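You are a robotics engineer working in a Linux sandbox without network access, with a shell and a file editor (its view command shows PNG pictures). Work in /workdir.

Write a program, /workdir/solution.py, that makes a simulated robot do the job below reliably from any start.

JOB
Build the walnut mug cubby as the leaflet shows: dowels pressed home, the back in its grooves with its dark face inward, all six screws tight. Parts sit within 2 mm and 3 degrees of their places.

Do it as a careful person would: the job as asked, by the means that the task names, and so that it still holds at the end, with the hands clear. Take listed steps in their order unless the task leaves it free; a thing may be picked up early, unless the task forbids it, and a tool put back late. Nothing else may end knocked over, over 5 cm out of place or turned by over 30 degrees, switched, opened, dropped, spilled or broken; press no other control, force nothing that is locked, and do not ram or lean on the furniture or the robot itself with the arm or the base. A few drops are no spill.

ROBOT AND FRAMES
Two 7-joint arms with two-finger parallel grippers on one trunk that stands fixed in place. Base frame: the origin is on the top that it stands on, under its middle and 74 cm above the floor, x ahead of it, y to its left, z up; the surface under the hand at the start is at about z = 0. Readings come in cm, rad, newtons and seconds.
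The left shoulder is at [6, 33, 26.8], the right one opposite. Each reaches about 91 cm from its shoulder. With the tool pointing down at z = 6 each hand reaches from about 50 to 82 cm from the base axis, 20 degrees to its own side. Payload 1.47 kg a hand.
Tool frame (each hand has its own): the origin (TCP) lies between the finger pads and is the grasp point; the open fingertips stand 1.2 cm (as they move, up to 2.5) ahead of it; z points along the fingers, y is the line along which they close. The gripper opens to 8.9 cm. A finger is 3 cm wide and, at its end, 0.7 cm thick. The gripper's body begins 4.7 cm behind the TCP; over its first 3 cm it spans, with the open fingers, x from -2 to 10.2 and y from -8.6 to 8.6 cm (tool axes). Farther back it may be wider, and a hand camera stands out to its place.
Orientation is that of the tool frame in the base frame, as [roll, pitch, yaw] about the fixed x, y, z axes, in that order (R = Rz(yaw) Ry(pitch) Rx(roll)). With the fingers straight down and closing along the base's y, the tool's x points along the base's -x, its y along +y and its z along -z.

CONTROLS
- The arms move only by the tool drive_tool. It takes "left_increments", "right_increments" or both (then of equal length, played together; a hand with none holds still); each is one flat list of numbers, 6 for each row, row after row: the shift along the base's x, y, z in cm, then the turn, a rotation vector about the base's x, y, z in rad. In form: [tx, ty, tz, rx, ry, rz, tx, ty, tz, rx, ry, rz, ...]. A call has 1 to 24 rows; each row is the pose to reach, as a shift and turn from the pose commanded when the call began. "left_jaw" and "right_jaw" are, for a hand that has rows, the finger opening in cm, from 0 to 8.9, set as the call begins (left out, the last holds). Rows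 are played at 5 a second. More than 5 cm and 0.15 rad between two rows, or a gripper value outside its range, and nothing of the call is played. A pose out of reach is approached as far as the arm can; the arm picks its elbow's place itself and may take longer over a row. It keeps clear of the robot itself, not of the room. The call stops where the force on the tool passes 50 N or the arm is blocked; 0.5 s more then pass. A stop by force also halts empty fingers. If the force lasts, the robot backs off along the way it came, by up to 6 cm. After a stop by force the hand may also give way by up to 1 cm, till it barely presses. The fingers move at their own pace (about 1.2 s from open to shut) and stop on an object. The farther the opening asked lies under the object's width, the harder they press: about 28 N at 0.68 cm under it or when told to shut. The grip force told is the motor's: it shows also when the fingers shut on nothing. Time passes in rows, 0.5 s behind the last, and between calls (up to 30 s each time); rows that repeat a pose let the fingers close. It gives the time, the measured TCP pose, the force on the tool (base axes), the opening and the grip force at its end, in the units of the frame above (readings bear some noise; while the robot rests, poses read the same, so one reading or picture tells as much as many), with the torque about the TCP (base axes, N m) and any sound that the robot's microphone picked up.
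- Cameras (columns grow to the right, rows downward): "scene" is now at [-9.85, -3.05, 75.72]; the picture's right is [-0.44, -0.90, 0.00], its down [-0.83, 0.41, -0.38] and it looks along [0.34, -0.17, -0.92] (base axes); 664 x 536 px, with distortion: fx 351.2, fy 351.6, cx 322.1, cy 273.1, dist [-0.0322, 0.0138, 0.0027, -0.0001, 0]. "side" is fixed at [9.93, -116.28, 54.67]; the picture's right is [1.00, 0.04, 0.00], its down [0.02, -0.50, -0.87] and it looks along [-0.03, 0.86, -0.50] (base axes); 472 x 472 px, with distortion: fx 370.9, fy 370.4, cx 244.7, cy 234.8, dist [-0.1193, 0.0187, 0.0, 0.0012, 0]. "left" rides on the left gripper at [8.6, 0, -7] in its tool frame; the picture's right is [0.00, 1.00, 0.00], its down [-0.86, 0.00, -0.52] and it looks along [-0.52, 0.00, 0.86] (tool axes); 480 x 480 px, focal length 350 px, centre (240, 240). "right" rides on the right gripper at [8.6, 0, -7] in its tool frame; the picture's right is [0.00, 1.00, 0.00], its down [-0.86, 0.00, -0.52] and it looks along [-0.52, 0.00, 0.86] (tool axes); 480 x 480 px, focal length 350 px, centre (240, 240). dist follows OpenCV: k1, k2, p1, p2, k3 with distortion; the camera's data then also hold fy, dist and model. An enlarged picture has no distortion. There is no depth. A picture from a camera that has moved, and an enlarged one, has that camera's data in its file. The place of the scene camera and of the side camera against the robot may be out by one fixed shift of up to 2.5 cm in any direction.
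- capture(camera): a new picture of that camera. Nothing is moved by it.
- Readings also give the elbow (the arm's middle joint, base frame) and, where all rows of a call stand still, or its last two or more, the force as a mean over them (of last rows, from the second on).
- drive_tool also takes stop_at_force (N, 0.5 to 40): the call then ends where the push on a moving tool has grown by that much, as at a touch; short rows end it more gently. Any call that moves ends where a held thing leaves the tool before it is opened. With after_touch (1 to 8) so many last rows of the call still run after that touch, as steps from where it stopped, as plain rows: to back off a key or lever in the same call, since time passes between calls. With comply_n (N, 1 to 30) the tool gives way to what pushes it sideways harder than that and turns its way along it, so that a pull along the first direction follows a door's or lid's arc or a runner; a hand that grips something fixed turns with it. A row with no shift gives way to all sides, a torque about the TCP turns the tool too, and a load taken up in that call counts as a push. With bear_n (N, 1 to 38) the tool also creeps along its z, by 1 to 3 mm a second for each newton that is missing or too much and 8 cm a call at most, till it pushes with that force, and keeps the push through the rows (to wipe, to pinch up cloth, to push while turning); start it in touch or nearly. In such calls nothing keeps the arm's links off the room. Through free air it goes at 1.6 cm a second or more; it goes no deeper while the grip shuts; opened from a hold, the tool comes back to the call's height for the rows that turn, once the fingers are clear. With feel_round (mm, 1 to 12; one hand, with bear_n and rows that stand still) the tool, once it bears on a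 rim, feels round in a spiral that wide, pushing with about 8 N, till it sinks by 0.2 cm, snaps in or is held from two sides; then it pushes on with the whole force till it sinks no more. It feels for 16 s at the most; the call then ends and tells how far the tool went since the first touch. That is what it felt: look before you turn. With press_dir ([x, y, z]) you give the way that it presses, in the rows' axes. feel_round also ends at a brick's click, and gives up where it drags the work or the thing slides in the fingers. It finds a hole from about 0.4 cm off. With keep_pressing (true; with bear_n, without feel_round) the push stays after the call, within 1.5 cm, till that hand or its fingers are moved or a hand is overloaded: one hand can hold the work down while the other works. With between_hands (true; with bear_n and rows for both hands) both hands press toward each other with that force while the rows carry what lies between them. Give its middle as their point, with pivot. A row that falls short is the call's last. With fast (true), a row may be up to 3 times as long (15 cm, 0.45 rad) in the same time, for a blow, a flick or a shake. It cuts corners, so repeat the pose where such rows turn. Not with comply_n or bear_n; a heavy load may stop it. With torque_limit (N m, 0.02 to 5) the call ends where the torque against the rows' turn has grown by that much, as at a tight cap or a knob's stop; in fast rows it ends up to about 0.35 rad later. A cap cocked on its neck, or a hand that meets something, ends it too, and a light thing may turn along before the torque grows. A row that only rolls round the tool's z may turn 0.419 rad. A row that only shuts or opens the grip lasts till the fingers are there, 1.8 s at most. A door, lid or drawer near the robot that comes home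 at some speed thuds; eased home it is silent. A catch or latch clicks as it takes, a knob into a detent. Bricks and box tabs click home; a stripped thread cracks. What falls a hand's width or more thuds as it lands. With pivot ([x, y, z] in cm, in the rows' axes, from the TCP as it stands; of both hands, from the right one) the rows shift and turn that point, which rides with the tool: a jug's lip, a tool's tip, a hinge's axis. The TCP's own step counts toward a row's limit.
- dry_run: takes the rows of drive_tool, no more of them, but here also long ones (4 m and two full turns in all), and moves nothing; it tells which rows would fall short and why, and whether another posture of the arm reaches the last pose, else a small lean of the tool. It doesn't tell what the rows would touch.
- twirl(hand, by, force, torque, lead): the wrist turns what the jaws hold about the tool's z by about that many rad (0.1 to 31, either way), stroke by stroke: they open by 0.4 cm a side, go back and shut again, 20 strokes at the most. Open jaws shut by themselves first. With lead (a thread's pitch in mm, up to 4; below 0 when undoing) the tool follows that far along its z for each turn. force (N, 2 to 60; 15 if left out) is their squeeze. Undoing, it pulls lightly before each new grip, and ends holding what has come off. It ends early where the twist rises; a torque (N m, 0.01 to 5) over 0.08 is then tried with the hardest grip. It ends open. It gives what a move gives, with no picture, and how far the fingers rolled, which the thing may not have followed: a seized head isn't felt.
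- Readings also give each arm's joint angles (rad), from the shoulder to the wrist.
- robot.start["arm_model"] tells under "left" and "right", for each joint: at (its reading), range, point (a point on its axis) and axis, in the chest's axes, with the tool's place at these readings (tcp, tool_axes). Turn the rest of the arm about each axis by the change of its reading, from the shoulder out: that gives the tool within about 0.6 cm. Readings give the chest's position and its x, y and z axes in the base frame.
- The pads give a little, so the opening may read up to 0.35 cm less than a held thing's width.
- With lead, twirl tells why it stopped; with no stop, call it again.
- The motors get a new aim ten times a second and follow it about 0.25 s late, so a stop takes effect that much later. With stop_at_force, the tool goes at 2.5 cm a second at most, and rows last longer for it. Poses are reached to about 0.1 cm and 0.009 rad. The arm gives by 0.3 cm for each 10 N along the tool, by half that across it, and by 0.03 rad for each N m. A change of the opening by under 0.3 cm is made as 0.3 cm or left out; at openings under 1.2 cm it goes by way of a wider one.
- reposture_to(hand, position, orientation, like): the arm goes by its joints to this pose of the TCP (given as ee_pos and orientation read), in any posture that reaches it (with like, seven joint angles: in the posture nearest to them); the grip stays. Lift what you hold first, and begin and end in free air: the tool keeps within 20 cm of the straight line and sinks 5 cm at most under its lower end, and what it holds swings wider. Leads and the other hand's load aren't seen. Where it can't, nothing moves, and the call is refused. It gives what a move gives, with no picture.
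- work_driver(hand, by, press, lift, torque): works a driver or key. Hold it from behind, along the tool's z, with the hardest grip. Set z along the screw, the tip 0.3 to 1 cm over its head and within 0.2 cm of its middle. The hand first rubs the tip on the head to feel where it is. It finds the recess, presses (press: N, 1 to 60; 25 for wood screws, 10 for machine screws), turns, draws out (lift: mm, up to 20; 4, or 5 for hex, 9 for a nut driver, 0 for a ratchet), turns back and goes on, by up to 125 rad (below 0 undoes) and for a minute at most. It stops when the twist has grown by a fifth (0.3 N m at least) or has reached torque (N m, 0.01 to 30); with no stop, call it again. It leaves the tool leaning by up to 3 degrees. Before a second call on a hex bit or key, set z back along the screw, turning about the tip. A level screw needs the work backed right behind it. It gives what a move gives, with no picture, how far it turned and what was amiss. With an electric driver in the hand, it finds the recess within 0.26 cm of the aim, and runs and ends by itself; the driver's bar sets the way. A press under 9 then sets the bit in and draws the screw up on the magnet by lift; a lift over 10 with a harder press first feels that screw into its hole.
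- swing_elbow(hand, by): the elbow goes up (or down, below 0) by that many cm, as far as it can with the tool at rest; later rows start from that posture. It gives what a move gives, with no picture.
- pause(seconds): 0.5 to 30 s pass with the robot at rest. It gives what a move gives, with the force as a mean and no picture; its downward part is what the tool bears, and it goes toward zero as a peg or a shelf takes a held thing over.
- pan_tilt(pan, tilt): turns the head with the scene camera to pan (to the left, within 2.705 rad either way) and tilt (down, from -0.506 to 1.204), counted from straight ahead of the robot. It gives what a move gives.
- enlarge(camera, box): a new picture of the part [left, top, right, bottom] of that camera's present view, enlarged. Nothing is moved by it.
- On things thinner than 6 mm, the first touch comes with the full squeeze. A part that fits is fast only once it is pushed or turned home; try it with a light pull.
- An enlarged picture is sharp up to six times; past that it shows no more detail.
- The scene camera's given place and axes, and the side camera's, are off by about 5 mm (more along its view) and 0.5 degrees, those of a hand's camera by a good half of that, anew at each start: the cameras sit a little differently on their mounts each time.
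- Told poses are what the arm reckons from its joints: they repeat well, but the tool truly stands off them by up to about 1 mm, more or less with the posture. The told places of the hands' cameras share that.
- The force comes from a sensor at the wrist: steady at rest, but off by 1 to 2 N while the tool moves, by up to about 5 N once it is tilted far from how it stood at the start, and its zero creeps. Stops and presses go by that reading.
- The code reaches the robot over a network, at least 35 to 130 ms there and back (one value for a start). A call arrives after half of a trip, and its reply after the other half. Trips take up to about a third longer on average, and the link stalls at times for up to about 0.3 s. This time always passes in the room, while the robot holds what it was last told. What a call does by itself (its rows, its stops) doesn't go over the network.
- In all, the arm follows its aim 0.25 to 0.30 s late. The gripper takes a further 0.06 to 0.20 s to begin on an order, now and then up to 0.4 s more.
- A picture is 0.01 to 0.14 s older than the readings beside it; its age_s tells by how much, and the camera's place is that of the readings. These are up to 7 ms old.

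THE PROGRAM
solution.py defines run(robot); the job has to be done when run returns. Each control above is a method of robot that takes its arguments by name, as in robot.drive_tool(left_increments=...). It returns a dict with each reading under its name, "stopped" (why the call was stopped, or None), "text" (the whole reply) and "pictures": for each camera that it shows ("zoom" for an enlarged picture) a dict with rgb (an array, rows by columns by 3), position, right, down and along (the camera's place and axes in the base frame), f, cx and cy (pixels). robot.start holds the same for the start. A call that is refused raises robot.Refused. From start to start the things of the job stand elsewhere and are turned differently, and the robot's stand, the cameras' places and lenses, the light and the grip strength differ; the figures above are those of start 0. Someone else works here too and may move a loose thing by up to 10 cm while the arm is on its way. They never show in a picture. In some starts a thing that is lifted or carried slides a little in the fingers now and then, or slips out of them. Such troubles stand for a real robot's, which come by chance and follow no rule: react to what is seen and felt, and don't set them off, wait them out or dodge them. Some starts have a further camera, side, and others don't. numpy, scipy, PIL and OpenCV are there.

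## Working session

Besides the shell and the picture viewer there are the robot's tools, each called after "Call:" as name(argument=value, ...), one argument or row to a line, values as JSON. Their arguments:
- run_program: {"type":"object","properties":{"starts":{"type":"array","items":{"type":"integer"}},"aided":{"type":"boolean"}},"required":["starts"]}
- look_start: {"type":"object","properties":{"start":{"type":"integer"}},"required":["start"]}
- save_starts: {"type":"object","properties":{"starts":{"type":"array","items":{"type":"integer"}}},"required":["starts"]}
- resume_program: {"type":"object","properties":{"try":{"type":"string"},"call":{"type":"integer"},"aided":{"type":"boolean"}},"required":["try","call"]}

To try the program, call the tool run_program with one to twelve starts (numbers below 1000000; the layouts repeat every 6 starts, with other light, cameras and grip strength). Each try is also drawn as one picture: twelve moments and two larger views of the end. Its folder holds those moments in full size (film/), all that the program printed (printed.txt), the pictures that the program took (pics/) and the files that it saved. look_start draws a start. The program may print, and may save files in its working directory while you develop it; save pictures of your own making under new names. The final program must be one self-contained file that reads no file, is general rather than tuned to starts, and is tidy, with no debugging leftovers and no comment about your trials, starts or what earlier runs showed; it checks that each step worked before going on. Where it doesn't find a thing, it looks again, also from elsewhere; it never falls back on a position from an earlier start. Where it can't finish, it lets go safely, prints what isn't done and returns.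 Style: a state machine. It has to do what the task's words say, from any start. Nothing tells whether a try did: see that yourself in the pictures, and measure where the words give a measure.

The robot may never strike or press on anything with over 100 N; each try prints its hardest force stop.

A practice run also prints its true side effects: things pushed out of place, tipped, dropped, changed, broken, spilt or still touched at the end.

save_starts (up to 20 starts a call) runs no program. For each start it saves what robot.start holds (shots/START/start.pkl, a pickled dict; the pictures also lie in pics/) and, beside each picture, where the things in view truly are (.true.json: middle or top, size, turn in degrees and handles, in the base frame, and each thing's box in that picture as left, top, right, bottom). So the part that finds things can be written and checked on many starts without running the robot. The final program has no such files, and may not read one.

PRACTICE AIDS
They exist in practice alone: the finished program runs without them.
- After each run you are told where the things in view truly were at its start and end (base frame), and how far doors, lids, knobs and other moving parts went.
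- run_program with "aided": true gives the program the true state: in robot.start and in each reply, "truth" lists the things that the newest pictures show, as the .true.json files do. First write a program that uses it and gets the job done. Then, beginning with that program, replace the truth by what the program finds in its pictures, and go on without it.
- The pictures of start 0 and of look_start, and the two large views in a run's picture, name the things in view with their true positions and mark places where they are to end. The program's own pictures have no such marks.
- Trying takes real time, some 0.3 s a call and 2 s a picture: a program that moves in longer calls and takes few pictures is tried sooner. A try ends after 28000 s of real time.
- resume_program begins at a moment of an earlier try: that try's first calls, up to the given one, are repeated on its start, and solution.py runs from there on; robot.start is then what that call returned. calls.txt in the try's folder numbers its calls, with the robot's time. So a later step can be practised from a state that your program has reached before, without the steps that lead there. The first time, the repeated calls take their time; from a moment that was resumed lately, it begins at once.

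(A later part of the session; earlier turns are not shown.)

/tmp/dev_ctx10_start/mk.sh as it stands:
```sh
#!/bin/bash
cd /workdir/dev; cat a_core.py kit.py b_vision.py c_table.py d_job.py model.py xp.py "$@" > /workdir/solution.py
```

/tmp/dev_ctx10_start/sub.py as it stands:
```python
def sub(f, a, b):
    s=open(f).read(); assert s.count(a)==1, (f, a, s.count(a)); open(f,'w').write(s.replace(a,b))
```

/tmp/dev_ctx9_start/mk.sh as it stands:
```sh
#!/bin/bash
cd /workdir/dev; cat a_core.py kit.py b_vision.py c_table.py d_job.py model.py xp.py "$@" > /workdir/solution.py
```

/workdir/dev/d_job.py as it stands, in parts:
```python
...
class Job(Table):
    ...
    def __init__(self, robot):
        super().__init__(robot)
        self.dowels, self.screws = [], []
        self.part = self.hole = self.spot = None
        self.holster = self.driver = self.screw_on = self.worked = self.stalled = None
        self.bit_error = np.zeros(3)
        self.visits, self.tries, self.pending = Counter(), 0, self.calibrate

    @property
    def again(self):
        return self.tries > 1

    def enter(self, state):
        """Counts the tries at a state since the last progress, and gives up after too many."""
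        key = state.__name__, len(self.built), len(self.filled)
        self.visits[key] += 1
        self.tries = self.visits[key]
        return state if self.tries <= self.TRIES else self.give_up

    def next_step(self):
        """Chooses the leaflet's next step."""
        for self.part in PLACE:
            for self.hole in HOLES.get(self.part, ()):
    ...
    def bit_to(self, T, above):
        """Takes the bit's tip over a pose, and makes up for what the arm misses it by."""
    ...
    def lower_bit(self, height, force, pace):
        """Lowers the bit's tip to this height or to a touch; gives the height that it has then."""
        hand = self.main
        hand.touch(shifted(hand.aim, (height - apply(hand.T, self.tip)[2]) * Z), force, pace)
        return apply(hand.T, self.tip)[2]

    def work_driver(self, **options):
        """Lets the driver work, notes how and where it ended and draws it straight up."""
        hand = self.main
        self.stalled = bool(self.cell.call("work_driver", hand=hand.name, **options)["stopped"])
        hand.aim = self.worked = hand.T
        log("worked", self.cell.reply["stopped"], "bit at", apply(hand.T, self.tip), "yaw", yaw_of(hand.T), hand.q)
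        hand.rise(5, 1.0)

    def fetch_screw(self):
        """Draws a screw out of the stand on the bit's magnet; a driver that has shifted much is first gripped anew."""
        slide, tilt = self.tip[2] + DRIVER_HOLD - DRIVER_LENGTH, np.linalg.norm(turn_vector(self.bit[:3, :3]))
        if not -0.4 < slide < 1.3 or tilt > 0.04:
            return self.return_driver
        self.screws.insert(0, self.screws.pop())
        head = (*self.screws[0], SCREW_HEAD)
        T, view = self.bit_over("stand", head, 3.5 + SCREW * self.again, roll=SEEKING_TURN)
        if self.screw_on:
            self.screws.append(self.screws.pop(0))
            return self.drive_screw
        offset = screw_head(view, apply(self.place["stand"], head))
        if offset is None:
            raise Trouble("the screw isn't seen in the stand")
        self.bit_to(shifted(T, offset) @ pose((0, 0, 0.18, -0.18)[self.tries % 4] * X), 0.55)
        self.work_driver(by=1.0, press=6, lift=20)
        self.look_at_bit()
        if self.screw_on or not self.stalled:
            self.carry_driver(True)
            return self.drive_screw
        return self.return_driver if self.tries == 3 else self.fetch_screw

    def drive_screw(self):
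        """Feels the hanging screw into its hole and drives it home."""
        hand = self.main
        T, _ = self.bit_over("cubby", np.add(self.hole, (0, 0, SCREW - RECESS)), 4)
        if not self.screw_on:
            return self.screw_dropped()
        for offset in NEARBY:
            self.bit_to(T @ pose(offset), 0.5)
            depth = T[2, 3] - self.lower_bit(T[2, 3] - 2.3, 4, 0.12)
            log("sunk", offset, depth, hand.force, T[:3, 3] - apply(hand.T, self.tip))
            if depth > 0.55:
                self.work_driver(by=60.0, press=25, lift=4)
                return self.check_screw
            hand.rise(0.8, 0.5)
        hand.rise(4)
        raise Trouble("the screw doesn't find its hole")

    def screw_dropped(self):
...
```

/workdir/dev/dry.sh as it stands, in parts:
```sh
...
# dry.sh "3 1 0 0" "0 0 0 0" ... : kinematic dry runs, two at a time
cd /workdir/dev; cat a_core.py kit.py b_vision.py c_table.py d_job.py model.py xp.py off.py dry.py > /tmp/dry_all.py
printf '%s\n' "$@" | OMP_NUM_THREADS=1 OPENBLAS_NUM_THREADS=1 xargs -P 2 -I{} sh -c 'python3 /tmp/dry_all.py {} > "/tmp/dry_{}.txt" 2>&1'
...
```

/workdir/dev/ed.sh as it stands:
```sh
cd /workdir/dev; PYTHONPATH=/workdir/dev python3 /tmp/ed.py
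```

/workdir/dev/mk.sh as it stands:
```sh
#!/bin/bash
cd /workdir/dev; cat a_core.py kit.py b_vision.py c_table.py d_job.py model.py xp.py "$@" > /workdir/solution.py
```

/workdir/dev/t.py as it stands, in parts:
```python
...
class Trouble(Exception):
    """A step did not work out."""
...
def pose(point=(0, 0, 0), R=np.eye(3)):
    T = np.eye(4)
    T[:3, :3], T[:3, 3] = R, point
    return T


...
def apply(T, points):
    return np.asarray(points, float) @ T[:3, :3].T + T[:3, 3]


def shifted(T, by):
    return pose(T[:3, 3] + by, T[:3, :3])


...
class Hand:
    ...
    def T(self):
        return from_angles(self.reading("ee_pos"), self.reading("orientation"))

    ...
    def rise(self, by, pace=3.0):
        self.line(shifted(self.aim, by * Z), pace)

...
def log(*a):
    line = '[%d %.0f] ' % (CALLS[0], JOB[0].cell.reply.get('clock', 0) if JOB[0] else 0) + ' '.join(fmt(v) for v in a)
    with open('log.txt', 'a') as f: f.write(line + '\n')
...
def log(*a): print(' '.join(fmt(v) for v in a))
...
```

```bash
cd /workdir/dev; cat > /tmp/ed.py <<'EOF'
from sub import sub
sub("d_job.py", '''        for offset in NEARBY:
            self.bit_to(T @ pose(offset), 0.5)
            depth = T[2, 3] - self.lower_bit(T[2, 3] - 2.3, 4, 0.12)
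            log("sunk", offset, depth, hand.force, T[:3, 3] - apply(hand.T, self.tip))
            if depth > 0.55:
                self.work_driver(by=60.0, press=25, lift=4)
                return self.check_screw
            hand.rise(0.8, 0.5)
        hand.rise(4)
        raise Trouble("the screw doesn't find its hole")
''', '''        self.bit_to(T @ self.nearby, 0.5)
        depth = T[2, 3] - self.lower_bit(T[2, 3] - 2.3, 4, 0.12)
        log("sunk", depth, hand.force, T[:3, 3] - apply(hand.T, self.tip))
        if depth < 0.55:
            hand.rise(4, 0.5)
            raise Trouble("the screw doesn't find its hole")
        self.work_driver(by=60.0, press=25, lift=4)
        return self.check_screw
''')
sub("d_job.py", '''        self.bit_to(shifted(T, offset) @ pose((0, 0, 0.18, -0.18)[self.tries % 4] * X), 0.55)
''', '''        self.bit_to(shifted(T, offset) @ self.nearby, 0.55)
''')
sub("d_job.py", '''    def enter(self, state):
''', '''    @property
    def nearby(self):
        """A small shift, which is another one at each further try."""
        return pose(0.16 * (0 * X, X, -X, Y, -Y)[(self.tries - 1) % 5])

    def enter(self, state):
''')
EOF
./ed.sh; cat dry.py; cat dry.sh; cat brief.sh
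```

```text
# kinematic dry run of the whole job: ./t.sh dry.py LAYOUT [dx dy dyaw]
K=int(sys.argv[1]); DX,DY,DA=[float(a) for a in sys.argv[2:5]] or (0,0,0)
VERB=os.environ.get('V')
START={0:None}
truth=[t for f in glob.glob(f'/workdir/shots/{K}/pics/*.true.json') for t in __import__('json').load(open(f))['things']]
class Kin(Fake):
    pass
Hand.look=_look; Job.enter=_enter; Job.__init__=_init
j=JOB[0]=Job(Fake(K)); c=j.cell; c.reply=dict(c.reply); c.reply['stopped']=None
STATE=['']; WORST={}
def note_gap(h,q):
    if SWEEP[0]:
        g=h.clearance([q])[0]
        if g<WORST.get(STATE[0],(9,))[0]: WORST[STATE[0]]=(round(g,1),h.name)
SWEEP=[False]; NREP=[0]; ROWS=[0]
def call(name,**a):
    c.reply['stopped']=None; CALLS[0]+=1
    if name=='reposture_to':
        h=next(h for h in c.hands if h.name==a['hand']); put(h,q=np.array(a['like'])); NREP[0]+=1
    if name=='drive_tool':
        h=next(h for h in c.hands if h.name+'_increments' in a); aim=h.aim; q=h.q
        if h.name+'_jaw' in a: c.reply[h.name+'_opening']=a[h.name+'_jaw']
        for r in np.reshape(a[h.name+'_increments'],(-1,6)):
            Q,ok=h.arm.solve(moved(aim,r),[q],6); q=Q[0]; note_gap(h,q); ROWS[0]+=1
            if not ok[0]: c.reply['stopped']='out of reach'; print('   !! out of reach',STATE[0],h.name,q.round(2)); break
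        put(h,q=q); h.aim=aim
    return c.reply
c.call=call
def sweep(s,goal):
    SWEEP[0]=True
    try: return _sw(s,goal)
    finally: SWEEP[0]=False
Hand.sweep=sweep
class V:
    def sees(s,p): return np.ones(len(p),bool)
    def __init__(s,h): s.tool=h.T; s.T=s.told=h.T@MOUNT; s.picture=None; s.grey=None
Hand.look=lambda s,*a,**k: V(s)
Hand.view=lambda s,p: None
def table_colour(v): return np.ones(3)
def grasp(s,w): c.reply[s.name+'_opening']=w; return True
Hand.grasp=grasp
_touch=Hand.touch; SINK=[0]
def touch(s,T,force,pace=.5):
    if STATE[0]=='set_upright' and force==9:
        SINK[0]+=1; T=shifted(T,(1.9 if SINK[0]%2 else 1.7)*Z)
    _touch(s,T,force,pace); return STATE[0]=='square_up'
Hand.touch=touch
L=LAY[K]; B0={0:(20,-30,0)}
def search(s,thing,views,near=None,within=0):
    if thing in L: x,y,a=L[thing]; s.note(thing,flat(x,y,rad(a)))
    if thing=='driver': s.note('driver',flat(L['block'][0],L['block'][1]-4.2,0))
    if thing=='cubby':
        t=next(t for t in truth if 'bottom' in t['name']); s.note('cubby',flat(*t['centre'][:2],rad(t['yaw']+90)))
    return True
Table.search=search
SQ=[0]
def track(s,thing,view,*a):
    if STATE[0]=='square_up':
        SQ[0]+=1; site=s.building_site()
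        if SQ[0]==2: s.note('cubby',site@flat(0,0,0.15))
        if SQ[0]==3: s.note('cubby',site@flat(0,0,-0.15))
        if SQ[0]>=4: s.note('cubby',site)
    return True
Table.track=track
def calibrate(s):
    hand,T=s.main,s.place['cubby']@flat(DX,DY,rad(DA)); s.note('cubby',T); print('cubby',fmt(T))
    for eye, up in (((0, 0, 36), X), ((13, 0, 30), X), ((3, 17, 30), Y), ((3, -17, 30), -Y)):
        hand.travel(viewpoint(apply(T, eye), apply(T, (0, 0, THICK)), up))
    s.find('stand'); s.screws=[PINS[k] for k in (0,1,5,6,7,11)]; s.dowels=[p for p in PINS if p not in s.screws]
    return s.next_step()
Job.calibrate=calibrate; j.pending=j.calibrate
def press_home(s,spot,R,force,sway=None):
    hand,home=s.main,pose(spot,R)@pose((0,0,-TIP)); hand.line(shifted(home,2.6*Z)); hand.jaw(0); hand.line(shifted(home,-.9*Z)); hand.line(shifted(home,3.5*Z)); return True
Job.press_home=press_home
def dowel_slide(*a): return 0
Table.locate_in_rack=lambda s,part,view: s.place['rack']@in_rack(part)
Table.measure_held=lambda s,*a: None
Table.measure_over=lambda s,h,*a: inverse(s.place['cubby'])@h.T@h.held[0]
LT=[0]
def laid(s):
    for eyes in ([((22, 10, 45), X)], [((0, 25, 48), Y), ((4, 25, 48), X)]): s.watch(s.main,(0,0,15),eyes)
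    LT[0]+=1; return {1:(.3,.3,0),2:(-.3,-.3,0)}.get(LT[0],(0,0,0))
Table.measure_laid_top=laid
def fd(s): T=s.place['driver']; s.main.travel(viewpoint(T[:3, 3] + 50 * Z, T[:3, 3], X))
Table.find_driver=fd
def driver_pose(v,w,bit,*a): return bit
def head_height(*a): return 0
Job.sticks=lambda s,h: True
def spot_offset(*a): return np.zeros(3)
def screw_head(*a): return np.zeros(3)
PICKED=[0]
def hanging_screw(*a): return np.zeros(3) if PICKED[0] else None
def work(s,by,**k):
    h=s.main; z=5.7 if by<2 else TOP-.1; h.line(shifted(h.aim,(z-apply(h.T,s.tip)[2])*Z)); s.worked=h.T; s.stalled=True; PICKED[0]=by<2
    if by<2:
        gaps=h.clearance(h.q-np.outer([0,.6,1.14],np.eye(7)[6]),True); print('   pick',s.screws[0],h.q.round(2),gaps.round(1)); h.line(h.aim@flat(0,0,1.14))
    h.rise(5)
Job.work_driver=work
if not VERB: log=lambda *a: a[0] in('sweep','TROUBLE','top grip') and print('  ',*[fmt(v) for v in a])
if os.environ.get('HOOK'): exec(open(os.environ['HOOK']).read())
state=j.survey; t0=time.time()
while state:
    state=j.enter(state); STATE[0]=state.__name__; t=time.time()
    if VERB: print(STATE[0],j.part)
    try: nxt=state()
    except Trouble as e: print('  ',j.part,j.hole,end=' '); nxt=j.recover(state,e)
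    if time.time()-t>12: print('   slow',STATE[0],j.part,round(time.time()-t))
    state=nxt
print('layout',K,'calls',CALLS[0],'rows',ROWS[0],'repostures',NREP[0],'cpu',round(time.time()-t0),{k:v for k,v in WORST.items() if v[0]<1.0})
#!/bin/bash
# dry.sh "3 1 0 0" "0 0 0 0" ... : kinematic dry runs, two at a time
cd /workdir/dev; cat a_core.py kit.py b_vision.py c_table.py d_job.py model.py xp.py off.py dry.py > /tmp/dry_all.py
printf '%s\n' "$@" | OMP_NUM_THREADS=1 OPENBLAS_NUM_THREADS=1 xargs -P 2 -I{} sh -c 'python3 /tmp/dry_all.py {} > "/tmp/dry_{}.txt" 2>&1'
for a in "$@"; do echo "== $a"; cut -c1-260 "/tmp/dry_$a.txt" | tail -${N:-25}; done
#!/bin/bash
# brief.sh [run] : the notable lines of a try
cd /workdir/runs; d=$(ls -d ${1:-[0-9]}*|tail -1); echo $d
grep -E 'TROUBLE|REFUSED|STOP|SOUND|sweep|felt|search' $d/log.txt | grep -vE '^\[2[0-9] [0-9]*\] search|STOP work_driver' | cut -c1-${2:-200} | head -40
grep STATE $d/log.txt | tail -1; tail -4 $d/printed.txt | cut -c1-300
```

```bash
cd /workdir/dev; ./dry.sh "3 -0.7 0.7 -4" "0 0 0 0"; ./mk.sh; python3 -c "import ast;ast.parse(open('/workdir/solution.py').read())"; df -h /workdir | tail -1; du -sh /workdir/runs
```

```text
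== 3 -0.7 0.7 -4
cubby (25.73 26.62 0.00 | 2.00)
   top grip 0 [-9.3    0.995]
   pick (1.5, 7.5) [ 1.15 -0.8   0.19  2.61  0.14  1.32  0.08] [6.6 6.9 2.4]
   pick (1.5, -4.5) [ 0.81 -0.38  0.46  2.3   0.18  1.18 -0.  ] [7.8 7.8 7.8]
   pick (1.5, -7.5) [ 1.21 -0.23  0.1   2.22  0.02  1.16  0.12] [9.7 9.7 9.7]
   pick (-1.5, 7.5) [ 1.42 -0.75  0.06  2.6   0.04  1.29  1.07] [4.6 3.7 3.7]
   pick (-1.5, -4.5) [ 1.06 -0.33  0.3   2.29  0.1   1.17  0.14] [6. 6. 6.]
   pick (-1.5, -7.5) [ 0.95 -0.23  0.4   2.2   0.1   1.16  0.13] [7.1 7.1 7.1]
The cubby is built.
layout 3 calls 701 rows 3623 repostures 95 cpu 69 {'lay_top': (np.float64(0.7), 'right')}
== 0 0 0 0
cubby (27.00 -25.00 0.00 | -5.50)
   top grip 0 [-9.3    0.934]
   pick (1.5, 7.5) [-1.03 -0.63 -0.32  2.5  -0.2   1.25  0.06] [5.1 5.1 5.1]
   pick (1.5, -4.5) [-0.79 -0.32 -0.74  2.21 -0.23  1.18 -0.12] [6.2 6.2 6.2]
   pick (1.5, -7.5) [-0.88 -0.18 -0.7   2.12 -0.13  1.16 -0.24] [5.7 5.7 5.7]
   pick (-1.5, 7.5) [-1.25 -0.68 -0.21  2.55 -0.13  1.27 -0.08] [4.4 4.4 4.4]
   pick (-1.5, -4.5) [-1.24 -0.29 -0.39  2.25 -0.12  1.17 -0.28] [4.4 4.4 4.4]
   pick (-1.5, -7.5) [-0.84 -0.26 -0.79  2.16 -0.2   1.18  0.54] [5.9 5.9 5.9]
The cubby is built.
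layout 0 calls 692 rows 3898 repostures 89 cpu 76 {}
/dev/vda        252G  7.7G   74G  10% /
6.2G	/workdir/runs
```

Call:
run_program(
  starts=[51,52,53,54,55,56,57,58,59,60,61,62],
)

```text
start 51: the program ran to its end; ended at 2094 s after 1117 calls; force stops 0; side effects: none; picture: runs/068_start51/film.png
truly, at the start (base frame, cm): cubby bottom middle [21.6, 31.3, 0.8], turned -94.0 degrees; cubby side middle [27.6, 71.5, 8.3], turned 9.0 degrees; cubby side middle [29.3, 60.6, 8.3], turned 9.0 degrees; cubby divider middle [28.5, 66.0, 7.7], turned 9.0 degrees; cubby back middle [30.2, 55.4, 10.5], turned 9.0 degrees; cubby top middle [26.7, 77.4, 8.3], turned 9.0 degrees; cross screwdriver middle [31.0, -5.9, 10.1], turned -90.0 degrees; electric cross screwdriver middle [30.9, -14.3, 15.9], turned -90.0 degrees; way bar (green end pushed in: it drives in; red: o middle [30.4, -14.3, 10.8], slid to 0.5 (shut -0.5, open 0.5); leaflet middle [48.5, 24.2, 13.3], turned -81.0 degrees; tool block middle [31.0, -10.0, 3.5], turned -90.0 degrees; board holder middle [28.4, 66.5, 2.0], turned -81.0 degrees; screw stand middle [12.1, 0.2, 1.6], turned -67.0 degrees
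truly, at the end (base frame, cm): cubby bottom middle [25.6, 26.2, 0.8], turned -88.0 degrees; cubby side middle [25.0, 42.4, 10.8], turned -85.0 degrees; cubby side middle [26.3, 10.1, 10.8], turned 101.0 degrees; cubby divider middle [25.0, 26.2, 10.8], turned -149.0 degrees; cubby back middle [32.2, 26.5, 10.7], turned -88.0 degrees; cubby top middle [25.6, 26.2, 20.7], turned -88.0 degrees
truly, parts that move: way bar (green end pushed in: it drives in; red: o slides from -5 (shut) to 5 (open) mm: 5 at the start, 5 to 5 on the way, 5 at the end; electric cross screwdriver shaft turns from 0 (shut) to 360 (open) degrees: -0.7 at the start, -24063.8 to -0.7 on the way, -24063.8 at the end
The cubby is built.

start 52: the program ran to its end; ended at 2158 s after 1119 calls; force stops 0; side effects: none; picture: runs/068_start52/film.png
truly, at the start (base frame, cm): cubby bottom middle [23.8, 29.5, 0.8], turned -89.0 degrees; cubby side middle [21.8, 70.6, 8.3], turned 8.0 degrees; cubby side middle [23.3, 59.7, 8.3], turned 8.0 degrees; cubby divider middle [22.5, 65.1, 7.7], turned 8.0 degrees; cubby back middle [24.0, 54.4, 10.5], turned 8.0 degrees; cubby top middle [21.0, 76.5, 8.3], turned 8.0 degrees; wooden dowel middle [8.6, -10.0, 3.0], turned -104.0 degrees; wooden dowel middle [7.8, -12.9, 3.0], turned -104.0 degrees; wooden dowel middle [12.2, -7.8, 3.0], turned -104.0 degrees; cross screwdriver middle [31.0, -5.9, 10.1], turned -90.0 degrees; electric cross screwdriver middle [30.9, -14.3, 15.9], turned -90.0 degrees; way bar (green end pushed in: it drives in; red: o middle [30.4, -14.3, 10.8], slid to 0.5 (shut -0.5, open 0.5); board holder middle [22.5, 65.6, 2.0], turned -82.0 degrees; tool block middle [31.0, -10.0, 3.5], turned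 -90.0 degrees
truly, at the end (base frame, cm): cubby bottom middle [28.7, 24.1, 0.8], turned -85.0 degrees; cubby side middle [27.4, 40.2, 10.8], turned -81.0 degrees; cubby side middle [30.0, 7.9, 10.8], turned -154.0 degrees; cubby divider middle [28.0, 24.0, 10.8], turned -154.0 degrees; cubby back middle [35.2, 24.6, 10.7], turned -85.0 degrees; cubby top middle [28.7, 24.1, 20.7], turned -85.0 degrees
truly, parts that move: way bar (green end pushed in: it drives in; red: o slides from -5 (shut) to 5 (open) mm: 5 at the start, 5 to 5 on the way, 5 at the end; electric cross screwdriver shaft turns from 0 (shut) to 360 (open) degrees: -0 at the start, -25181.8 to -0 on the way, -25181.7 at the end
The cubby is built.

start 53: the program ran to its end; ended at 2246 s after 1126 calls; force stops 0; side effects: none; picture: runs/068_start53/film.png
truly, at the start (base frame, cm): cubby bottom middle [21.4, 25.7, 0.8], turned -96.0 degrees; cubby side middle [24.2, 73.5, 8.3], turned 17.0 degrees; cubby side middle [27.4, 63.0, 8.3], turned 17.0 degrees; cubby divider middle [25.8, 68.2, 7.7], turned 17.0 degrees; cubby back middle [28.9, 57.9, 10.5], turned 17.0 degrees; cubby top middle [22.5, 79.3, 8.3], turned 17.0 degrees; cross screwdriver middle [31.0, -5.9, 10.1], turned -90.0 degrees; electric cross screwdriver middle [30.9, -14.3, 15.9], turned -90.0 degrees; leaflet middle [54.7, 22.4, 13.3], turned -106.0 degrees; way bar (green end pushed in: it drives in; red: o middle [30.4, -14.3, 10.8], slid to 0.5 (shut -0.5, open 0.5); tool block middle [31.0, -10.0, 3.5], turned -90.0 degrees; board holder middle [25.6, 68.7, 2.0], turned -73.0 degrees; screw stand middle [14.1, -10.2, 1.6], turned -82.0 degrees
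truly, at the end (base frame, cm): cubby bottom middle [27.6, 25.3, 0.8], turned -84.0 degrees; cubby side middle [25.8, 41.4, 10.8], turned 100.0 degrees; cubby side middle [29.3, 9.2, 10.8], turned -87.0 degrees; cubby divider middle [26.9, 25.2, 10.8], turned -147.0 degrees; cubby back middle [34.1, 26.0, 10.7], turned -84.0 degrees; cubby top middle [27.6, 25.3, 20.7], turned -84.0 degrees
truly, parts that move: way bar (green end pushed in: it drives in; red: o slides from -5 (shut) to 5 (open) mm: 5 at the start, 5 to 5 on the way, 5 at the end; electric cross screwdriver shaft turns from 0 (shut) to 360 (open) degrees: 0.1 at the start, -25219.5 to 0.1 on the way, -25219.5 at the end
The cubby is built.

start 54: the program ran to its end; ended at 2265 s after 1173 calls; force stops 0; side effects: none; picture: runs/068_start54/film.png
truly, at the start (base frame, cm): cubby bottom middle [20.5, -34.8, 0.8], turned -89.0 degrees; cubby side middle [26.2, 17.7, 8.3], turned 8.0 degrees; cubby side middle [27.8, 6.8, 8.3], turned 8.0 degrees; cubby divider middle [27.0, 12.2, 7.7], turned 8.0 degrees; cubby back middle [28.6, 1.6, 10.5], turned 8.0 degrees; cubby top middle [25.4, 23.6, 8.3], turned 8.0 degrees; wooden dowel middle [8.0, -61.6, 3.0], turned -119.0 degrees; wooden dowel middle [2.1, -72.1, 3.0], turned -119.0 degrees; wooden dowel middle [0.6, -74.7, 3.0], turned -119.0 degrees; wood screw middle [10.6, -63.1, 2.3], turned -119.0 degrees; wood screw middle [9.2, -65.7, 2.3], turned -119.0 degrees; wooden dowel middle [7.7, -68.3, 3.0], turned -119.0 degrees; electric cross screwdriver middle [30.9, -74.3, 15.9], turned -90.0 degrees; cross screwdriver middle [31.0, -65.9, 10.1], turned -90.0 degrees; way bar (green end pushed in: it drives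 in; red: o middle [30.4, -74.3, 10.8], slid to 0.5 (shut -0.5, open 0.5); board holder middle [27.0, 12.7, 2.0], turned -82.0 degrees
truly, at the end (base frame, cm): cubby bottom middle [26.6, -25.1, 0.8], turned -92.0 degrees; cubby side middle [27.1, -8.9, 10.8], turned 97.0 degrees; cubby side middle [26.1, -41.3, 10.8], turned -102.0 degrees; cubby divider middle [25.9, -25.1, 10.8], turned -93.0 degrees; cubby back middle [33.1, -25.3, 10.7], turned -92.0 degrees; cubby top middle [26.6, -25.1, 20.7], turned -92.0 degrees; wood screw middle [21.3, -41.2, 19.7], turned -107.0 degrees; wood screw middle [21.8, -25.0, 19.7], turned 180.0 degrees; wood screw middle [29.5, -41.4, 19.7], turned 104.0 degrees; wood screw middle [30.1, -25.2, 19.7], turned -48.0 degrees; cross screwdriver middle [30.9, -65.9, 10.1], turned -90.0 degrees; leaflet middle [50.6, -36.3, 13.3], turned -83.0 degrees
truly, parts that move: way bar (green end pushed in: it drives in; red: o slides from -5 (shut) to 5 (open) mm: 5 at the start, 5 to 5 on the way, 5 at the end; electric cross screwdriver shaft turns from 0 (shut) to 360 (open) degrees: -1182.8 at the start, -25828.3 to -1182.8 on the way, -25828.3 at the end
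The cubby is built.

start 55: the program ran to its end; ended at 2199 s after 1108 calls; force stops 0; side effects: none; picture: runs/068_start55/film.png
truly, at the start (base frame, cm): cubby bottom middle [22.3, 27.4, 0.8], turned -90.0 degrees; cubby side middle [26.8, 73.3, 8.3], turned 5.0 degrees; cubby side middle [27.8, 62.3, 8.3], turned 5.0 degrees; cubby divider middle [27.3, 67.8, 7.7], turned 5.0 degrees; cubby back middle [28.3, 57.1, 10.5], turned 5.0 degrees; cubby top middle [26.2, 79.2, 8.3], turned 5.0 degrees; wooden dowel middle [8.8, -1.0, 3.0], turned -95.0 degrees; wooden dowel middle [8.1, -9.9, 3.0], turned -95.0 degrees; wooden dowel middle [7.8, -12.9, 3.0], turned -95.0 degrees; wooden dowel middle [11.6, -4.2, 3.0], turned -95.0 degrees; wooden dowel middle [11.3, -7.2, 3.0], turned -95.0 degrees; cross screwdriver middle [31.0, -5.9, 10.1], turned -90.0 degrees; electric cross screwdriver middle [30.9, -14.3, 15.9], turned -90.0 degrees; way bar (green end pushed in: it drives in; red: o middle [30.4, -14.3, 10.8], slid to 0.5 (shut -0.5, open 0.5); tool block middle [31.0, -10.0, 3.5], turned -90.0 degrees; leaflet middle [58.1, 22.5, 13.3], turned -99.0 degrees
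truly, at the end (base frame, cm): cubby bottom middle [28.9, 23.8, 0.8], turned -88.0 degrees; cubby side middle [28.4, 39.9, 10.8], turned 90.0 degrees; cubby side middle [29.4, 7.6, 10.8], turned -97.0 degrees; cubby divider middle [28.3, 23.7, 10.8], turned -122.0 degrees; cubby back middle [35.5, 24.0, 10.7], turned -88.0 degrees; cubby top middle [28.9, 23.8, 20.7], turned -88.0 degrees; wooden dowel middle [31.9, 40.1, 2.0], turned -87.0 degrees; wooden dowel middle [24.1, 23.6, 2.0], turned -29.0 degrees; wooden dowel middle [32.4, 23.9, 2.0], turned -119.0 degrees; wooden dowel middle [24.6, 7.4, 2.0], turned -25.0 degrees; wooden dowel middle [32.9, 7.7, 2.0], turned -57.0 degrees
truly, parts that move: way bar (green end pushed in: it drives in; red: o slides from -5 (shut) to 5 (open) mm: 5 at the start, 5 to 5 on the way, 5 at the end; electric cross screwdriver shaft turns from 0 (shut) to 360 (open) degrees: -1099.5 at the start, -24850.4 to -1099.5 on the way, -24850.3 at the end
The cubby is built.

start 56: the program ran to its end; ended at 2244 s after 1127 calls; force stops 0; side effects: none; picture: runs/068_start56/film.png
truly, at the start (base frame, cm): cubby bottom middle [24.1, 23.9, 0.8], turned -78.0 degrees; cubby side middle [19.7, 73.4, 8.3], turned 7.0 degrees; cubby side middle [21.0, 62.5, 8.3], turned 7.0 degrees; cubby divider middle [20.3, 68.0, 7.7], turned 7.0 degrees; cubby back middle [21.6, 57.3, 10.5], turned 7.0 degrees; cubby top middle [19.0, 79.4, 8.3], turned 7.0 degrees; wooden dowel middle [4.7, -10.1, 3.0], turned -53.0 degrees; wooden dowel middle [6.5, -12.5, 3.0], turned -53.0 degrees; wood screw middle [8.3, -14.9, 2.3], turned -53.0 degrees; wood screw middle [10.1, -17.3, 2.3], turned -53.0 degrees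; wooden dowel middle [11.9, -19.7, 3.0], turned -53.0 degrees; wooden dowel middle [13.7, -22.1, 3.0], turned -53.0 degrees; wood screw middle [7.2, -8.3, 2.3], turned -53.0 degrees; wood screw middle [9.0, -10.7, 2.3], turned -53.0 degrees; wooden dowel middle [10.7, -13.1, 3.0], turned -53.0 degrees; wooden dowel middle [12.5, -15.5, 3.0], turned -53.0 degrees
truly, at the end (base frame, cm): cubby bottom middle [26.9, 23.6, 0.8], turned -81.0 degrees; cubby side middle [24.5, 39.6, 10.8], turned 101.0 degrees; cubby side middle [29.3, 7.6, 10.8], turned -90.0 degrees; cubby divider middle [26.3, 23.5, 10.8], turned -151.0 degrees; cubby back middle [33.4, 24.6, 10.7], turned -81.0 degrees; cubby top middle [26.9, 23.6, 20.7], turned -81.0 degrees; wooden dowel middle [19.8, 38.9, 2.0], turned 10.0 degrees; wooden dowel middle [28.0, 40.1, 2.0], turned 10.0 degrees; wood screw middle [22.2, 22.9, 19.7], turned 25.0 degrees; wood screw middle [32.8, 8.1, 19.7], turned 40.0 degrees; wooden dowel middle [22.2, 22.9, 2.0], turned -110.0 degrees; wooden dowel middle [30.4, 24.1, 2.0], turned -111.0 degrees; wood screw middle [24.6, 6.9, 19.7], turned -70.0 degrees; wood screw middle [30.4, 24.1, 19.7], turned -43.0 degrees; wooden dowel middle [24.6, 6.9, 2.0], turned -51.0 degrees; wooden dowel middle [32.8, 8.1, 2.0], turned -51.0 degrees
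The cubby is built.

start 57: the program ran to its end; ended at 2159 s after 1154 calls; force stops 0; side effects: none; picture: runs/068_start57/film.png
truly, at the start (base frame, cm): cubby bottom middle [21.6, 31.3, 0.8], turned -94.0 degrees; cubby side middle [27.6, 71.5, 8.3], turned 9.0 degrees; cubby side middle [29.3, 60.6, 8.3], turned 9.0 degrees; cubby divider middle [28.5, 66.0, 7.7], turned 9.0 degrees; cubby back middle [30.2, 55.4, 10.5], turned 9.0 degrees; cubby top middle [26.7, 77.4, 8.3], turned 9.0 degrees; cross screwdriver middle [31.0, -5.9, 10.1], turned -90.0 degrees; electric cross screwdriver middle [30.9, -14.3, 15.9], turned -90.0 degrees; way bar (green end pushed in: it drives in; red: o middle [30.4, -14.3, 10.8], slid to 0.5 (shut -0.5, open 0.5); leaflet middle [48.5, 24.2, 13.3], turned -81.0 degrees; board holder middle [28.4, 66.5, 2.0], turned -81.0 degrees; tool block middle [31.0, -10.0, 3.5], turned -90.0 degrees
truly, at the end (base frame, cm): cubby bottom middle [26.5, 25.8, 0.8], turned -87.0 degrees; cubby side middle [25.7, 42.0, 10.8], turned 96.0 degrees; cubby side middle [27.3, 9.6, 10.8], turned -91.0 degrees; cubby divider middle [25.8, 25.8, 10.8], turned -111.0 degrees; cubby back middle [33.0, 26.1, 10.7], turned -87.0 degrees; cubby top middle [26.5, 25.8, 20.7], turned -87.0 degrees
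truly, parts that move: way bar (green end pushed in: it drives in; red: o slides from -5 (shut) to 5 (open) mm: 5 at the start, 5 to 5 on the way, 5 at the end; electric cross screwdriver shaft turns from 0 (shut) to 360 (open) degrees: 0.4 at the start, -25354.7 to 0.4 on the way, -25354.7 at the end
The cubby is built.

start 58: the program ran to its end; ended at 2257 s after 1112 calls; force stops 0; side effects: none; picture: runs/068_start58/film.png
truly, at the start (base frame, cm): cubby bottom middle [23.8, 29.5, 0.8], turned -89.0 degrees; cubby side middle [21.8, 70.6, 8.3], turned 8.0 degrees; cubby side middle [23.3, 59.7, 8.3], turned 8.0 degrees; cubby divider middle [22.5, 65.1, 7.7], turned 8.0 degrees; cubby back middle [24.0, 54.4, 10.5], turned 8.0 degrees; cubby top middle [21.0, 76.5, 8.3], turned 8.0 degrees; wooden dowel middle [10.8, -1.3, 3.0], turned -104.0 degrees; wooden dowel middle [8.6, -10.0, 3.0], turned -104.0 degrees; wooden dowel middle [7.8, -12.9, 3.0], turned -104.0 degrees; wooden dowel middle [13.0, -4.9, 3.0], turned -104.0 degrees; wooden dowel middle [12.2, -7.8, 3.0], turned -104.0 degrees; cross screwdriver middle [31.0, -5.9, 10.1], turned -90.0 degrees; electric cross screwdriver middle [30.9, -14.3, 15.9], turned -90.0 degrees; way bar (green end pushed in: it drives in; red: o middle [30.4, -14.3, 10.8], slid to 0.5 (shut -0.5, open 0.5); board holder middle [22.5, 65.6, 2.0], turned -82.0 degrees; electric cross screwdriver shaft middle [31.0, -14.3, 5.5], turned to -0.0 degrees (shut 0.0, open 360.0)
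truly, at the end (base frame, cm): cubby bottom middle [28.1, 23.1, 0.8], turned -88.0 degrees; cubby side middle [27.6, 39.3, 10.8], turned -77.0 degrees; cubby side middle [28.7, 6.9, 10.8], turned -158.0 degrees; cubby divider middle [27.5, 23.1, 10.8], turned -124.0 degrees; cubby back middle [34.7, 23.3, 10.7], turned -88.0 degrees; cubby top middle [28.1, 23.1, 20.7], turned -88.0 degrees; wooden dowel middle [31.1, 39.4, 2.0], turned -89.0 degrees; wooden dowel middle [23.3, 22.9, 2.0], turned -26.0 degrees; wooden dowel middle [31.6, 23.2, 2.0], turned -122.0 degrees; wooden dowel middle [23.9, 6.7, 2.0], turned -35.0 degrees; wooden dowel middle [32.2, 7.0, 2.0], turned -59.0 degrees
truly, parts that move: way bar (green end pushed in: it drives in; red: o slides from -5 (shut) to 5 (open) mm: 5 at the start, 5 to 5 on the way, 5 at the end; electric cross screwdriver shaft turns from 0 (shut) to 360 (open) degrees: -0 at the start, -25712.2 to -0 on the way, -25712.2 at the end
The cubby is built.

start 59: the program ran to its end; ended at 511 s after 323 calls; force stops 0; side effects: none; picture: runs/068_start59/film.png
truly, at the start (base frame, cm): cubby bottom middle [21.4, 25.7, 0.8], turned -96.0 degrees; cubby side middle [24.2, 73.5, 8.3], turned 17.0 degrees; cubby side middle [27.3, 63.0, 8.3], turned 17.0 degrees; cubby divider middle [25.8, 68.2, 7.7], turned 17.0 degrees; cubby back middle [28.9, 57.9, 10.5], turned 17.0 degrees; cubby top middle [22.5, 79.3, 8.3], turned 17.0 degrees; cross screwdriver middle [31.0, -5.9, 10.1], turned -90.0 degrees; electric cross screwdriver middle [30.9, -14.3, 15.9], turned -90.0 degrees; way bar (green end pushed in: it drives in; red: o middle [30.4, -14.3, 10.8], slid to 0.5 (shut -0.5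, open 0.5); board holder middle [25.6, 68.7, 2.0], turned -73.0 degrees; leaflet middle [54.7, 22.4, 13.3], turned -106.0 degrees; tool block middle [31.0, -10.0, 3.5], turned -90.0 degrees
truly, at the end (base frame, cm): cubby bottom middle [27.7, 24.2, 0.8], turned -86.0 degrees; cubby side middle [26.6, 40.3, 10.8], turned 5.0 degrees; cubby side middle [27.3, 62.9, 8.3], turned 17.0 degrees; cubby divider middle [25.8, 68.2, 7.7], turned 17.0 degrees; cubby back middle [29.0, 57.5, 10.5], turned 17.0 degrees; cubby top middle [22.5, 79.3, 8.3], turned 17.0 degrees; wooden dowel middle [30.1, 40.6, 2.0], turned 4.0 degrees
truly, parts that move: way bar (green end pushed in: it drives in; red: o slides from -5 (shut) to 5 (open) mm: 5 at the start, 5 to 5 on the way, 5 at the end
lift_board: what the left hand held has slipped out
Not done: 2 dowels, 6 screws, parts ['right side', 'divider', 'back', 'top']

start 60: the program ran to its end; ended at 2247 s after 1144 calls; force stops 0; side effects: none; picture: runs/068_start60/film.png
truly, at the start (base frame, cm): cubby bottom middle [20.5, -34.8, 0.8], turned -89.0 degrees; cubby side middle [26.2, 17.7, 8.3], turned 8.0 degrees; cubby side middle [27.8, 6.8, 8.3], turned 8.0 degrees; cubby divider middle [27.0, 12.3, 7.7], turned 8.0 degrees; cubby back middle [28.6, 1.6, 10.5], turned 8.0 degrees; cubby top middle [25.4, 23.6, 8.3], turned 8.0 degrees; wooden dowel middle [8.0, -61.6, 3.0], turned -119.0 degrees; wooden dowel middle [6.5, -64.2, 3.0], turned -119.0 degrees; wooden dowel middle [2.1, -72.1, 3.0], turned -119.0 degrees; wooden dowel middle [0.6, -74.7, 3.0], turned -119.0 degrees; wood screw middle [10.6, -63.1, 2.3], turned -119.0 degrees; wood screw middle [9.2, -65.7, 2.3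], turned -119.0 degrees; wooden dowel middle [7.7, -68.3, 3.0], turned -119.0 degrees; wooden dowel middle [6.2, -70.9, 3.0], turned -119.0 degrees; electric cross screwdriver middle [30.9, -74.3, 15.9], turned -90.0 degrees; cross screwdriver middle [31.0, -65.9, 10.1], turned -90.0 degrees
truly, at the end (base frame, cm): cubby bottom middle [26.8, -24.2, 0.8], turned -93.0 degrees; cubby side middle [27.5, -8.0, 10.8], turned -89.0 degrees; cubby side middle [26.1, -40.4, 10.8], turned 107.0 degrees; cubby divider middle [26.2, -24.2, 10.8], turned 162.0 degrees; cubby back middle [33.3, -24.5, 10.7], turned -92.0 degrees; cubby top middle [26.8, -24.2, 20.7], turned -92.0 degrees; wooden dowel middle [22.0, -24.0, 2.0], turned 28.0 degrees; wooden dowel middle [30.3, -24.4, 2.0], turned 56.0 degrees; wood screw middle [22.0, -24.0, 19.7], turned 96.0 degrees; wood screw middle [21.3, -40.2, 19.7], turned -79.0 degrees; wood screw middle [29.6, -40.5, 19.7], turned -24.0 degrees; wood screw middle [30.3, -24.4, 19.7], turned 145.0 degrees; cross screwdriver middle [30.9, -65.8, 10.1], turned -90.0 degrees; leaflet middle [52.0, -36.1, 13.3], turned -86.0 degrees; electric cross screwdriver middle [30.8, -74.0, 15.9], turned -90.0 degrees
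truly, parts that move: way bar (green end pushed in: it drives in; red: o slides from -5 (shut) to 5 (open) mm: 5 at the start, 5 to 5 on the way, 5 at the end; electric cross screwdriver shaft turns from 0 (shut) to 360 (open) degrees: -0.1 at the start, -26071.9 to -0.1 on the way, -26071.9 at the end
The cubby is built.

start 61: the program ran to its end; ended at 1075 s after 607 calls; force stops 0; side effects: none; picture: runs/068_start61/film.png
truly, at the start (base frame, cm): cubby bottom middle [22.3, 27.4, 0.8], turned -90.0 degrees; cubby side middle [26.8, 73.3, 8.3], turned 5.0 degrees; cubby side middle [27.8, 62.3, 8.3], turned 5.0 degrees; cubby divider middle [27.3, 67.8, 7.7], turned 5.0 degrees; cubby back middle [28.3, 57.1, 10.5], turned 5.0 degrees; cubby top middle [26.2, 79.2, 8.3], turned 5.0 degrees; cross screwdriver middle [31.0, -5.9, 10.1], turned -90.0 degrees; leaflet middle [58.1, 22.5, 13.3], turned -99.0 degrees; electric cross screwdriver middle [30.9, -14.3, 15.9], turned -90.0 degrees; way bar (green end pushed in: it drives in; red: o middle [30.4, -14.3, 10.8], slid to 0.5 (shut -0.5, open 0.5); tool block middle [31.0, -10.0, 3.5], turned -90.0 degrees; board holder middle [27.3, 68.3, 2.0], turned -85.0 degrees
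truly, at the end (base frame, cm): cubby bottom middle [28.1, 23.8, 0.8], turned -89.0 degrees; cubby side middle [28.0, 40.0, 10.8], turned -179.0 degrees; cubby side middle [28.3, 7.6, 10.8], turned -21.0 degrees; cubby divider middle [27.5, 23.8, 10.8], turned -168.0 degrees; cubby back middle [34.7, 23.9, 10.7], turned -89.0 degrees; cubby top middle [26.2, 79.2, 8.3], turned 5.0 degrees; wooden dowel middle [31.6, 23.9, 2.0], turned -120.0 degrees
truly, parts that move: way bar (green end pushed in: it drives in; red: o slides from -5 (shut) to 5 (open) mm: 5 at the start, 5 to 5 on the way, 5 at the end
lower_back: what the left hand held has slipped out
Not done: 0 dowels, 6 screws, parts ['back', 'top']

start 62: the program ran to its end; ended at 2280 s after 1233 calls; force stops 0; side effects: none; picture: runs/068_start62/film.png
truly, at the start (base frame, cm): cubby bottom middle [24.1, 23.8, 0.8], turned -78.0 degrees; cubby side middle [19.7, 73.4, 8.3], turned 7.0 degrees; cubby side middle [21.0, 62.5, 8.3], turned 7.0 degrees; cubby divider middle [20.3, 67.9, 7.7], turned 7.0 degrees; cubby back middle [21.6, 57.3, 10.5], turned 7.0 degrees; cubby top middle [19.0, 79.4, 8.3], turned 7.0 degrees; wooden dowel middle [11.9, -19.7, 3.0], turned -53.0 degrees; wooden dowel middle [13.7, -22.1, 3.0], turned -53.0 degrees; cross screwdriver middle [31.0, -10.9, 10.1], turned -90.0 degrees; electric cross screwdriver middle [30.9, -19.3, 15.9], turned -90.0 degrees; leaflet middle [51.7, 23.5, 13.3], turned -81.0 degrees; way bar (green end pushed in: it drives in; red: o middle [30.4, -19.3, 10.8], slid to 0.5 (shut -0.5, open 0.5); tool block middle [31.0, -15.0, 3.5], turned -90.0 degrees; board holder middle [20.3, 68.4, 2.0], turned -83.0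 degrees
truly, at the end (base frame, cm): cubby bottom middle [28.4, 24.5, 0.8], turned -84.0 degrees; cubby side middle [26.6, 40.6, 10.8], turned -78.0 degrees; cubby side middle [30.2, 8.4, 10.8], turned -125.0 degrees; cubby divider middle [27.7, 24.4, 10.8], turned -142.0 degrees; cubby back middle [34.8, 25.2, 10.7], turned -84.0 degrees; cubby top middle [28.4, 24.5, 20.7], turned -84.0 degrees
truly, parts that move: way bar (green end pushed in: it drives in; red: o slides from -5 (shut) to 5 (open) mm: 5 at the start, 5 to 5 on the way, 5 at the end; electric cross screwdriver shaft turns from 0 (shut) to 360 (open) degrees: 0 at the start, -25113.2 to 0 on the way, -25113.2 at the end
set_upright: the divider doesn't go onto its dowels
The cubby is built.
```

```bash
cd /workdir/runs; for s in 59 61; do echo == $s; tail -22 068_start$s/log.txt | cut -c1-260; tail -12 068_start$s/calls.txt | cut -c1-220; done; grep -h TROUBLE 068*/log.txt | cut -c1-200
```

```text
== 59
[281 451] STATE set_dowel right side [  3.5 -16.2   1.6] real 337
[286 459] track cubby [-0.031  0.029  0.174] share 0.861 [0.655 1.   ] doubt [0.013 0.014 0.001]
[286 459] dowel slide 0.08 0.722
[288 463] sunk [-0.015  0.053  0.58 ]
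[289 466] pushed [-0.025  0.053  0.9  ]
[292 469] STATE press_dowel right side [  3.5 -16.2   1.6] real 349
[296 475]    press [-2.2  2.1 11.7] height 0.217 None
[297 476]    press [-1.7  0.9 14.7] height -0.0129 None
[298 477]    press [ 1.1  0.3 17.3] height -0.153 None
[299 478]    press [-0.6 -0.6 20.5] height -0.293 None
[300 478]    press [-0.8  0.6 27.3] height -0.333 None
[301 479]    press [ 1.9 -0.8 23.7] height -0.353 None
[301 479] pressed -0.353 [ 1.9 -0.8 23.7] None
[302 481] STATE fetch_board right side [  3.5 -16.2   1.6] real 356
[309 492] track rack [-0.087  0.018  0.004] share 0.912 [0.83] doubt [0.019 0.013 0.001]
[313 497] track rack [ 0.055  0.02  -0.06 ] share 0.855 [0.561] doubt [0.014 0.012 0.001]
[313 497] in rack right side [ 0.015  0.087 -0.012  0.007 -0.     0.003] 0.551 [0.039 0.12  0.042 0.009 0.002 0.003]
[315 501] at board [-0.015 -0.006  0.372]
[316 503] STATE lift_board right side [  3.5 -16.2   1.6] real 368
[317 503] STOP drive_tool stopped in row 5 (left hand): the held thing left the tool; the commanded pose is now the measured one [-0.6 -0.1 -0.4] [ 0.2  0.3 -0.2]
[317 504] TROUBLE lift_board what the left hand held has slipped out stopped in row 5 (left hand): the held thing left the tool; the commanded pose is now the measured one
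[317 504] STATE give_up right side [  3.5 -16.2   1.6] real 369
312 496.7 s pause
313 496.8 s capture
314 498.3 s drive_tool
315 501.2 s drive_tool
316 502.6 s drive_tool
317 504.0 s drive_tool
318 505.1 s drive_tool
319 506.7 s drive_tool
320 508.1 s reposture_to
321 509.3 s drive_tool
322 510.5 s reposture_to
323 511.4 s drive_tool
== 61
[542 940]    press [-0.8  0.2 32.3] height 0.03 None
[543 944]    press [-1.7  0.6 32.4] height -0.08 None
[544 948]    press [ 1.7  0.2 33.2] height -0.15 None
[545 953]    press [ 0.7  0.5 35.4] height -0.15 None
[545 953] pressed -0.15 [ 0.7  0.5 35.4] None
[553 961] track cubby [-0.116 -0.059 -0.151] share 0.975 [0.967] doubt [0.008 0.011 0.   ]
[553 961] STATE fetch_board back [3.5 0.  1.6] real 658
[564 975] track rack [-0.036 -0.048 -0.018] share 0.796 [0.742] doubt [0.031 0.013 0.001]
[568 979] track rack [ 0.035 -0.006 -0.098] share 0.785 [0.527] doubt [0.021 0.03  0.001]
[568 979] in rack back [ 0.009  0.303  0.001  0.017 -0.    -0.014] 0.739 [0.14  0.052 0.05  0.002 0.002 0.003]
[570 983] at board [-0.038 -0.001  0.002]
[571 985] STATE lift_board back [3.5 0.  1.6] real 668
[573 989] STATE start_back back [3.5 0.  1.6] real 671
[585 1019] over [ 0.011  0.004  3.048 -0.001  0.004  0.     0.062 -0.011 -0.002] [0.82  0.884] 387 (6.44 -0.04 30.53 | -0.37 0.01 0.44) [0.175 0.03  0.035 0.002 0.003 0.003 0.064 0.159 0.003]
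[588 1021] over [ 0.039  0.002  0.079 -0.001 -0.002  0.    -0.014 -0.01  -0.001] [0.832 0.913] 378 (6.50 0.01 30.99 | -1.65 -0.13 0.36) [0.179 0.03  0.036 0.002 0.003 0.003 0.068 0.159 0.003]
[592 1029] over [ 0.046 -0.001 -0.039  0.003  0.001 -0.    -0.127 -0.012 -0.001] [0.845 0.905] 359 (6.66 0.11 29.54 | -1.89 -0.16 0.32) [0.173 0.03  0.03  0.002 0.003 0.003 0.075 0.159 0.003]
[598 1049] over [ 0.     0.002  0.057  0.003  0.014  0.    -0.01  -0.017  0.   ] [0.872 0.907] 355 (6.60 0.19 28.69 | -1.53 -0.13 0.13) [0.171 0.03  0.03  0.002 0.002 0.003 0.074 0.159 0.003]
[598 1049] STATE lower_back back [3.5 0.  1.6] real 720
[604 1068] lowering 0.013 [-0.8 -0.4 -0.9]
[605 1068] STOP drive_tool stopped in row 9 (left hand): the held thing left the tool; the commanded pose is now the measured one [-0.9 -0.6  0.7] [ 0.6 -0.5 -0.1]
[605 1070] TROUBLE lower_back what the left hand held has slipped out stopped in row 9 (left hand): the held thing left the tool; the commanded pose is now the measured one
[605 1070] STATE give_up back [3.5 0.  1.6] real 742
596 1047.6 s drive_tool
597 1048.7 s pause
598 1048.8 s capture
599 1054.3 s drive_tool
600 1059.0 s drive_tool
601 1063.3 s drive_tool
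602 1065.2 s reposture_to
603 1066.0 s drive_tool
604 1067.7 s drive_tool
605 1070.0 s drive_tool
606 1073.8 s drive_tool
607 1074.8 s drive_tool
[317 504] TROUBLE lift_board what the left hand held has slipped out stopped in row 5 (left hand): the held thing left the tool; the commanded pose is now the measured one
[605 1070] TROUBLE lower_back what the left hand held has slipped out stopped in row 9 (left hand): the held thing left the tool; the commanded pose is now the measured one
[598 985] TROUBLE set_upright the divider doesn't go onto its dowels None
```

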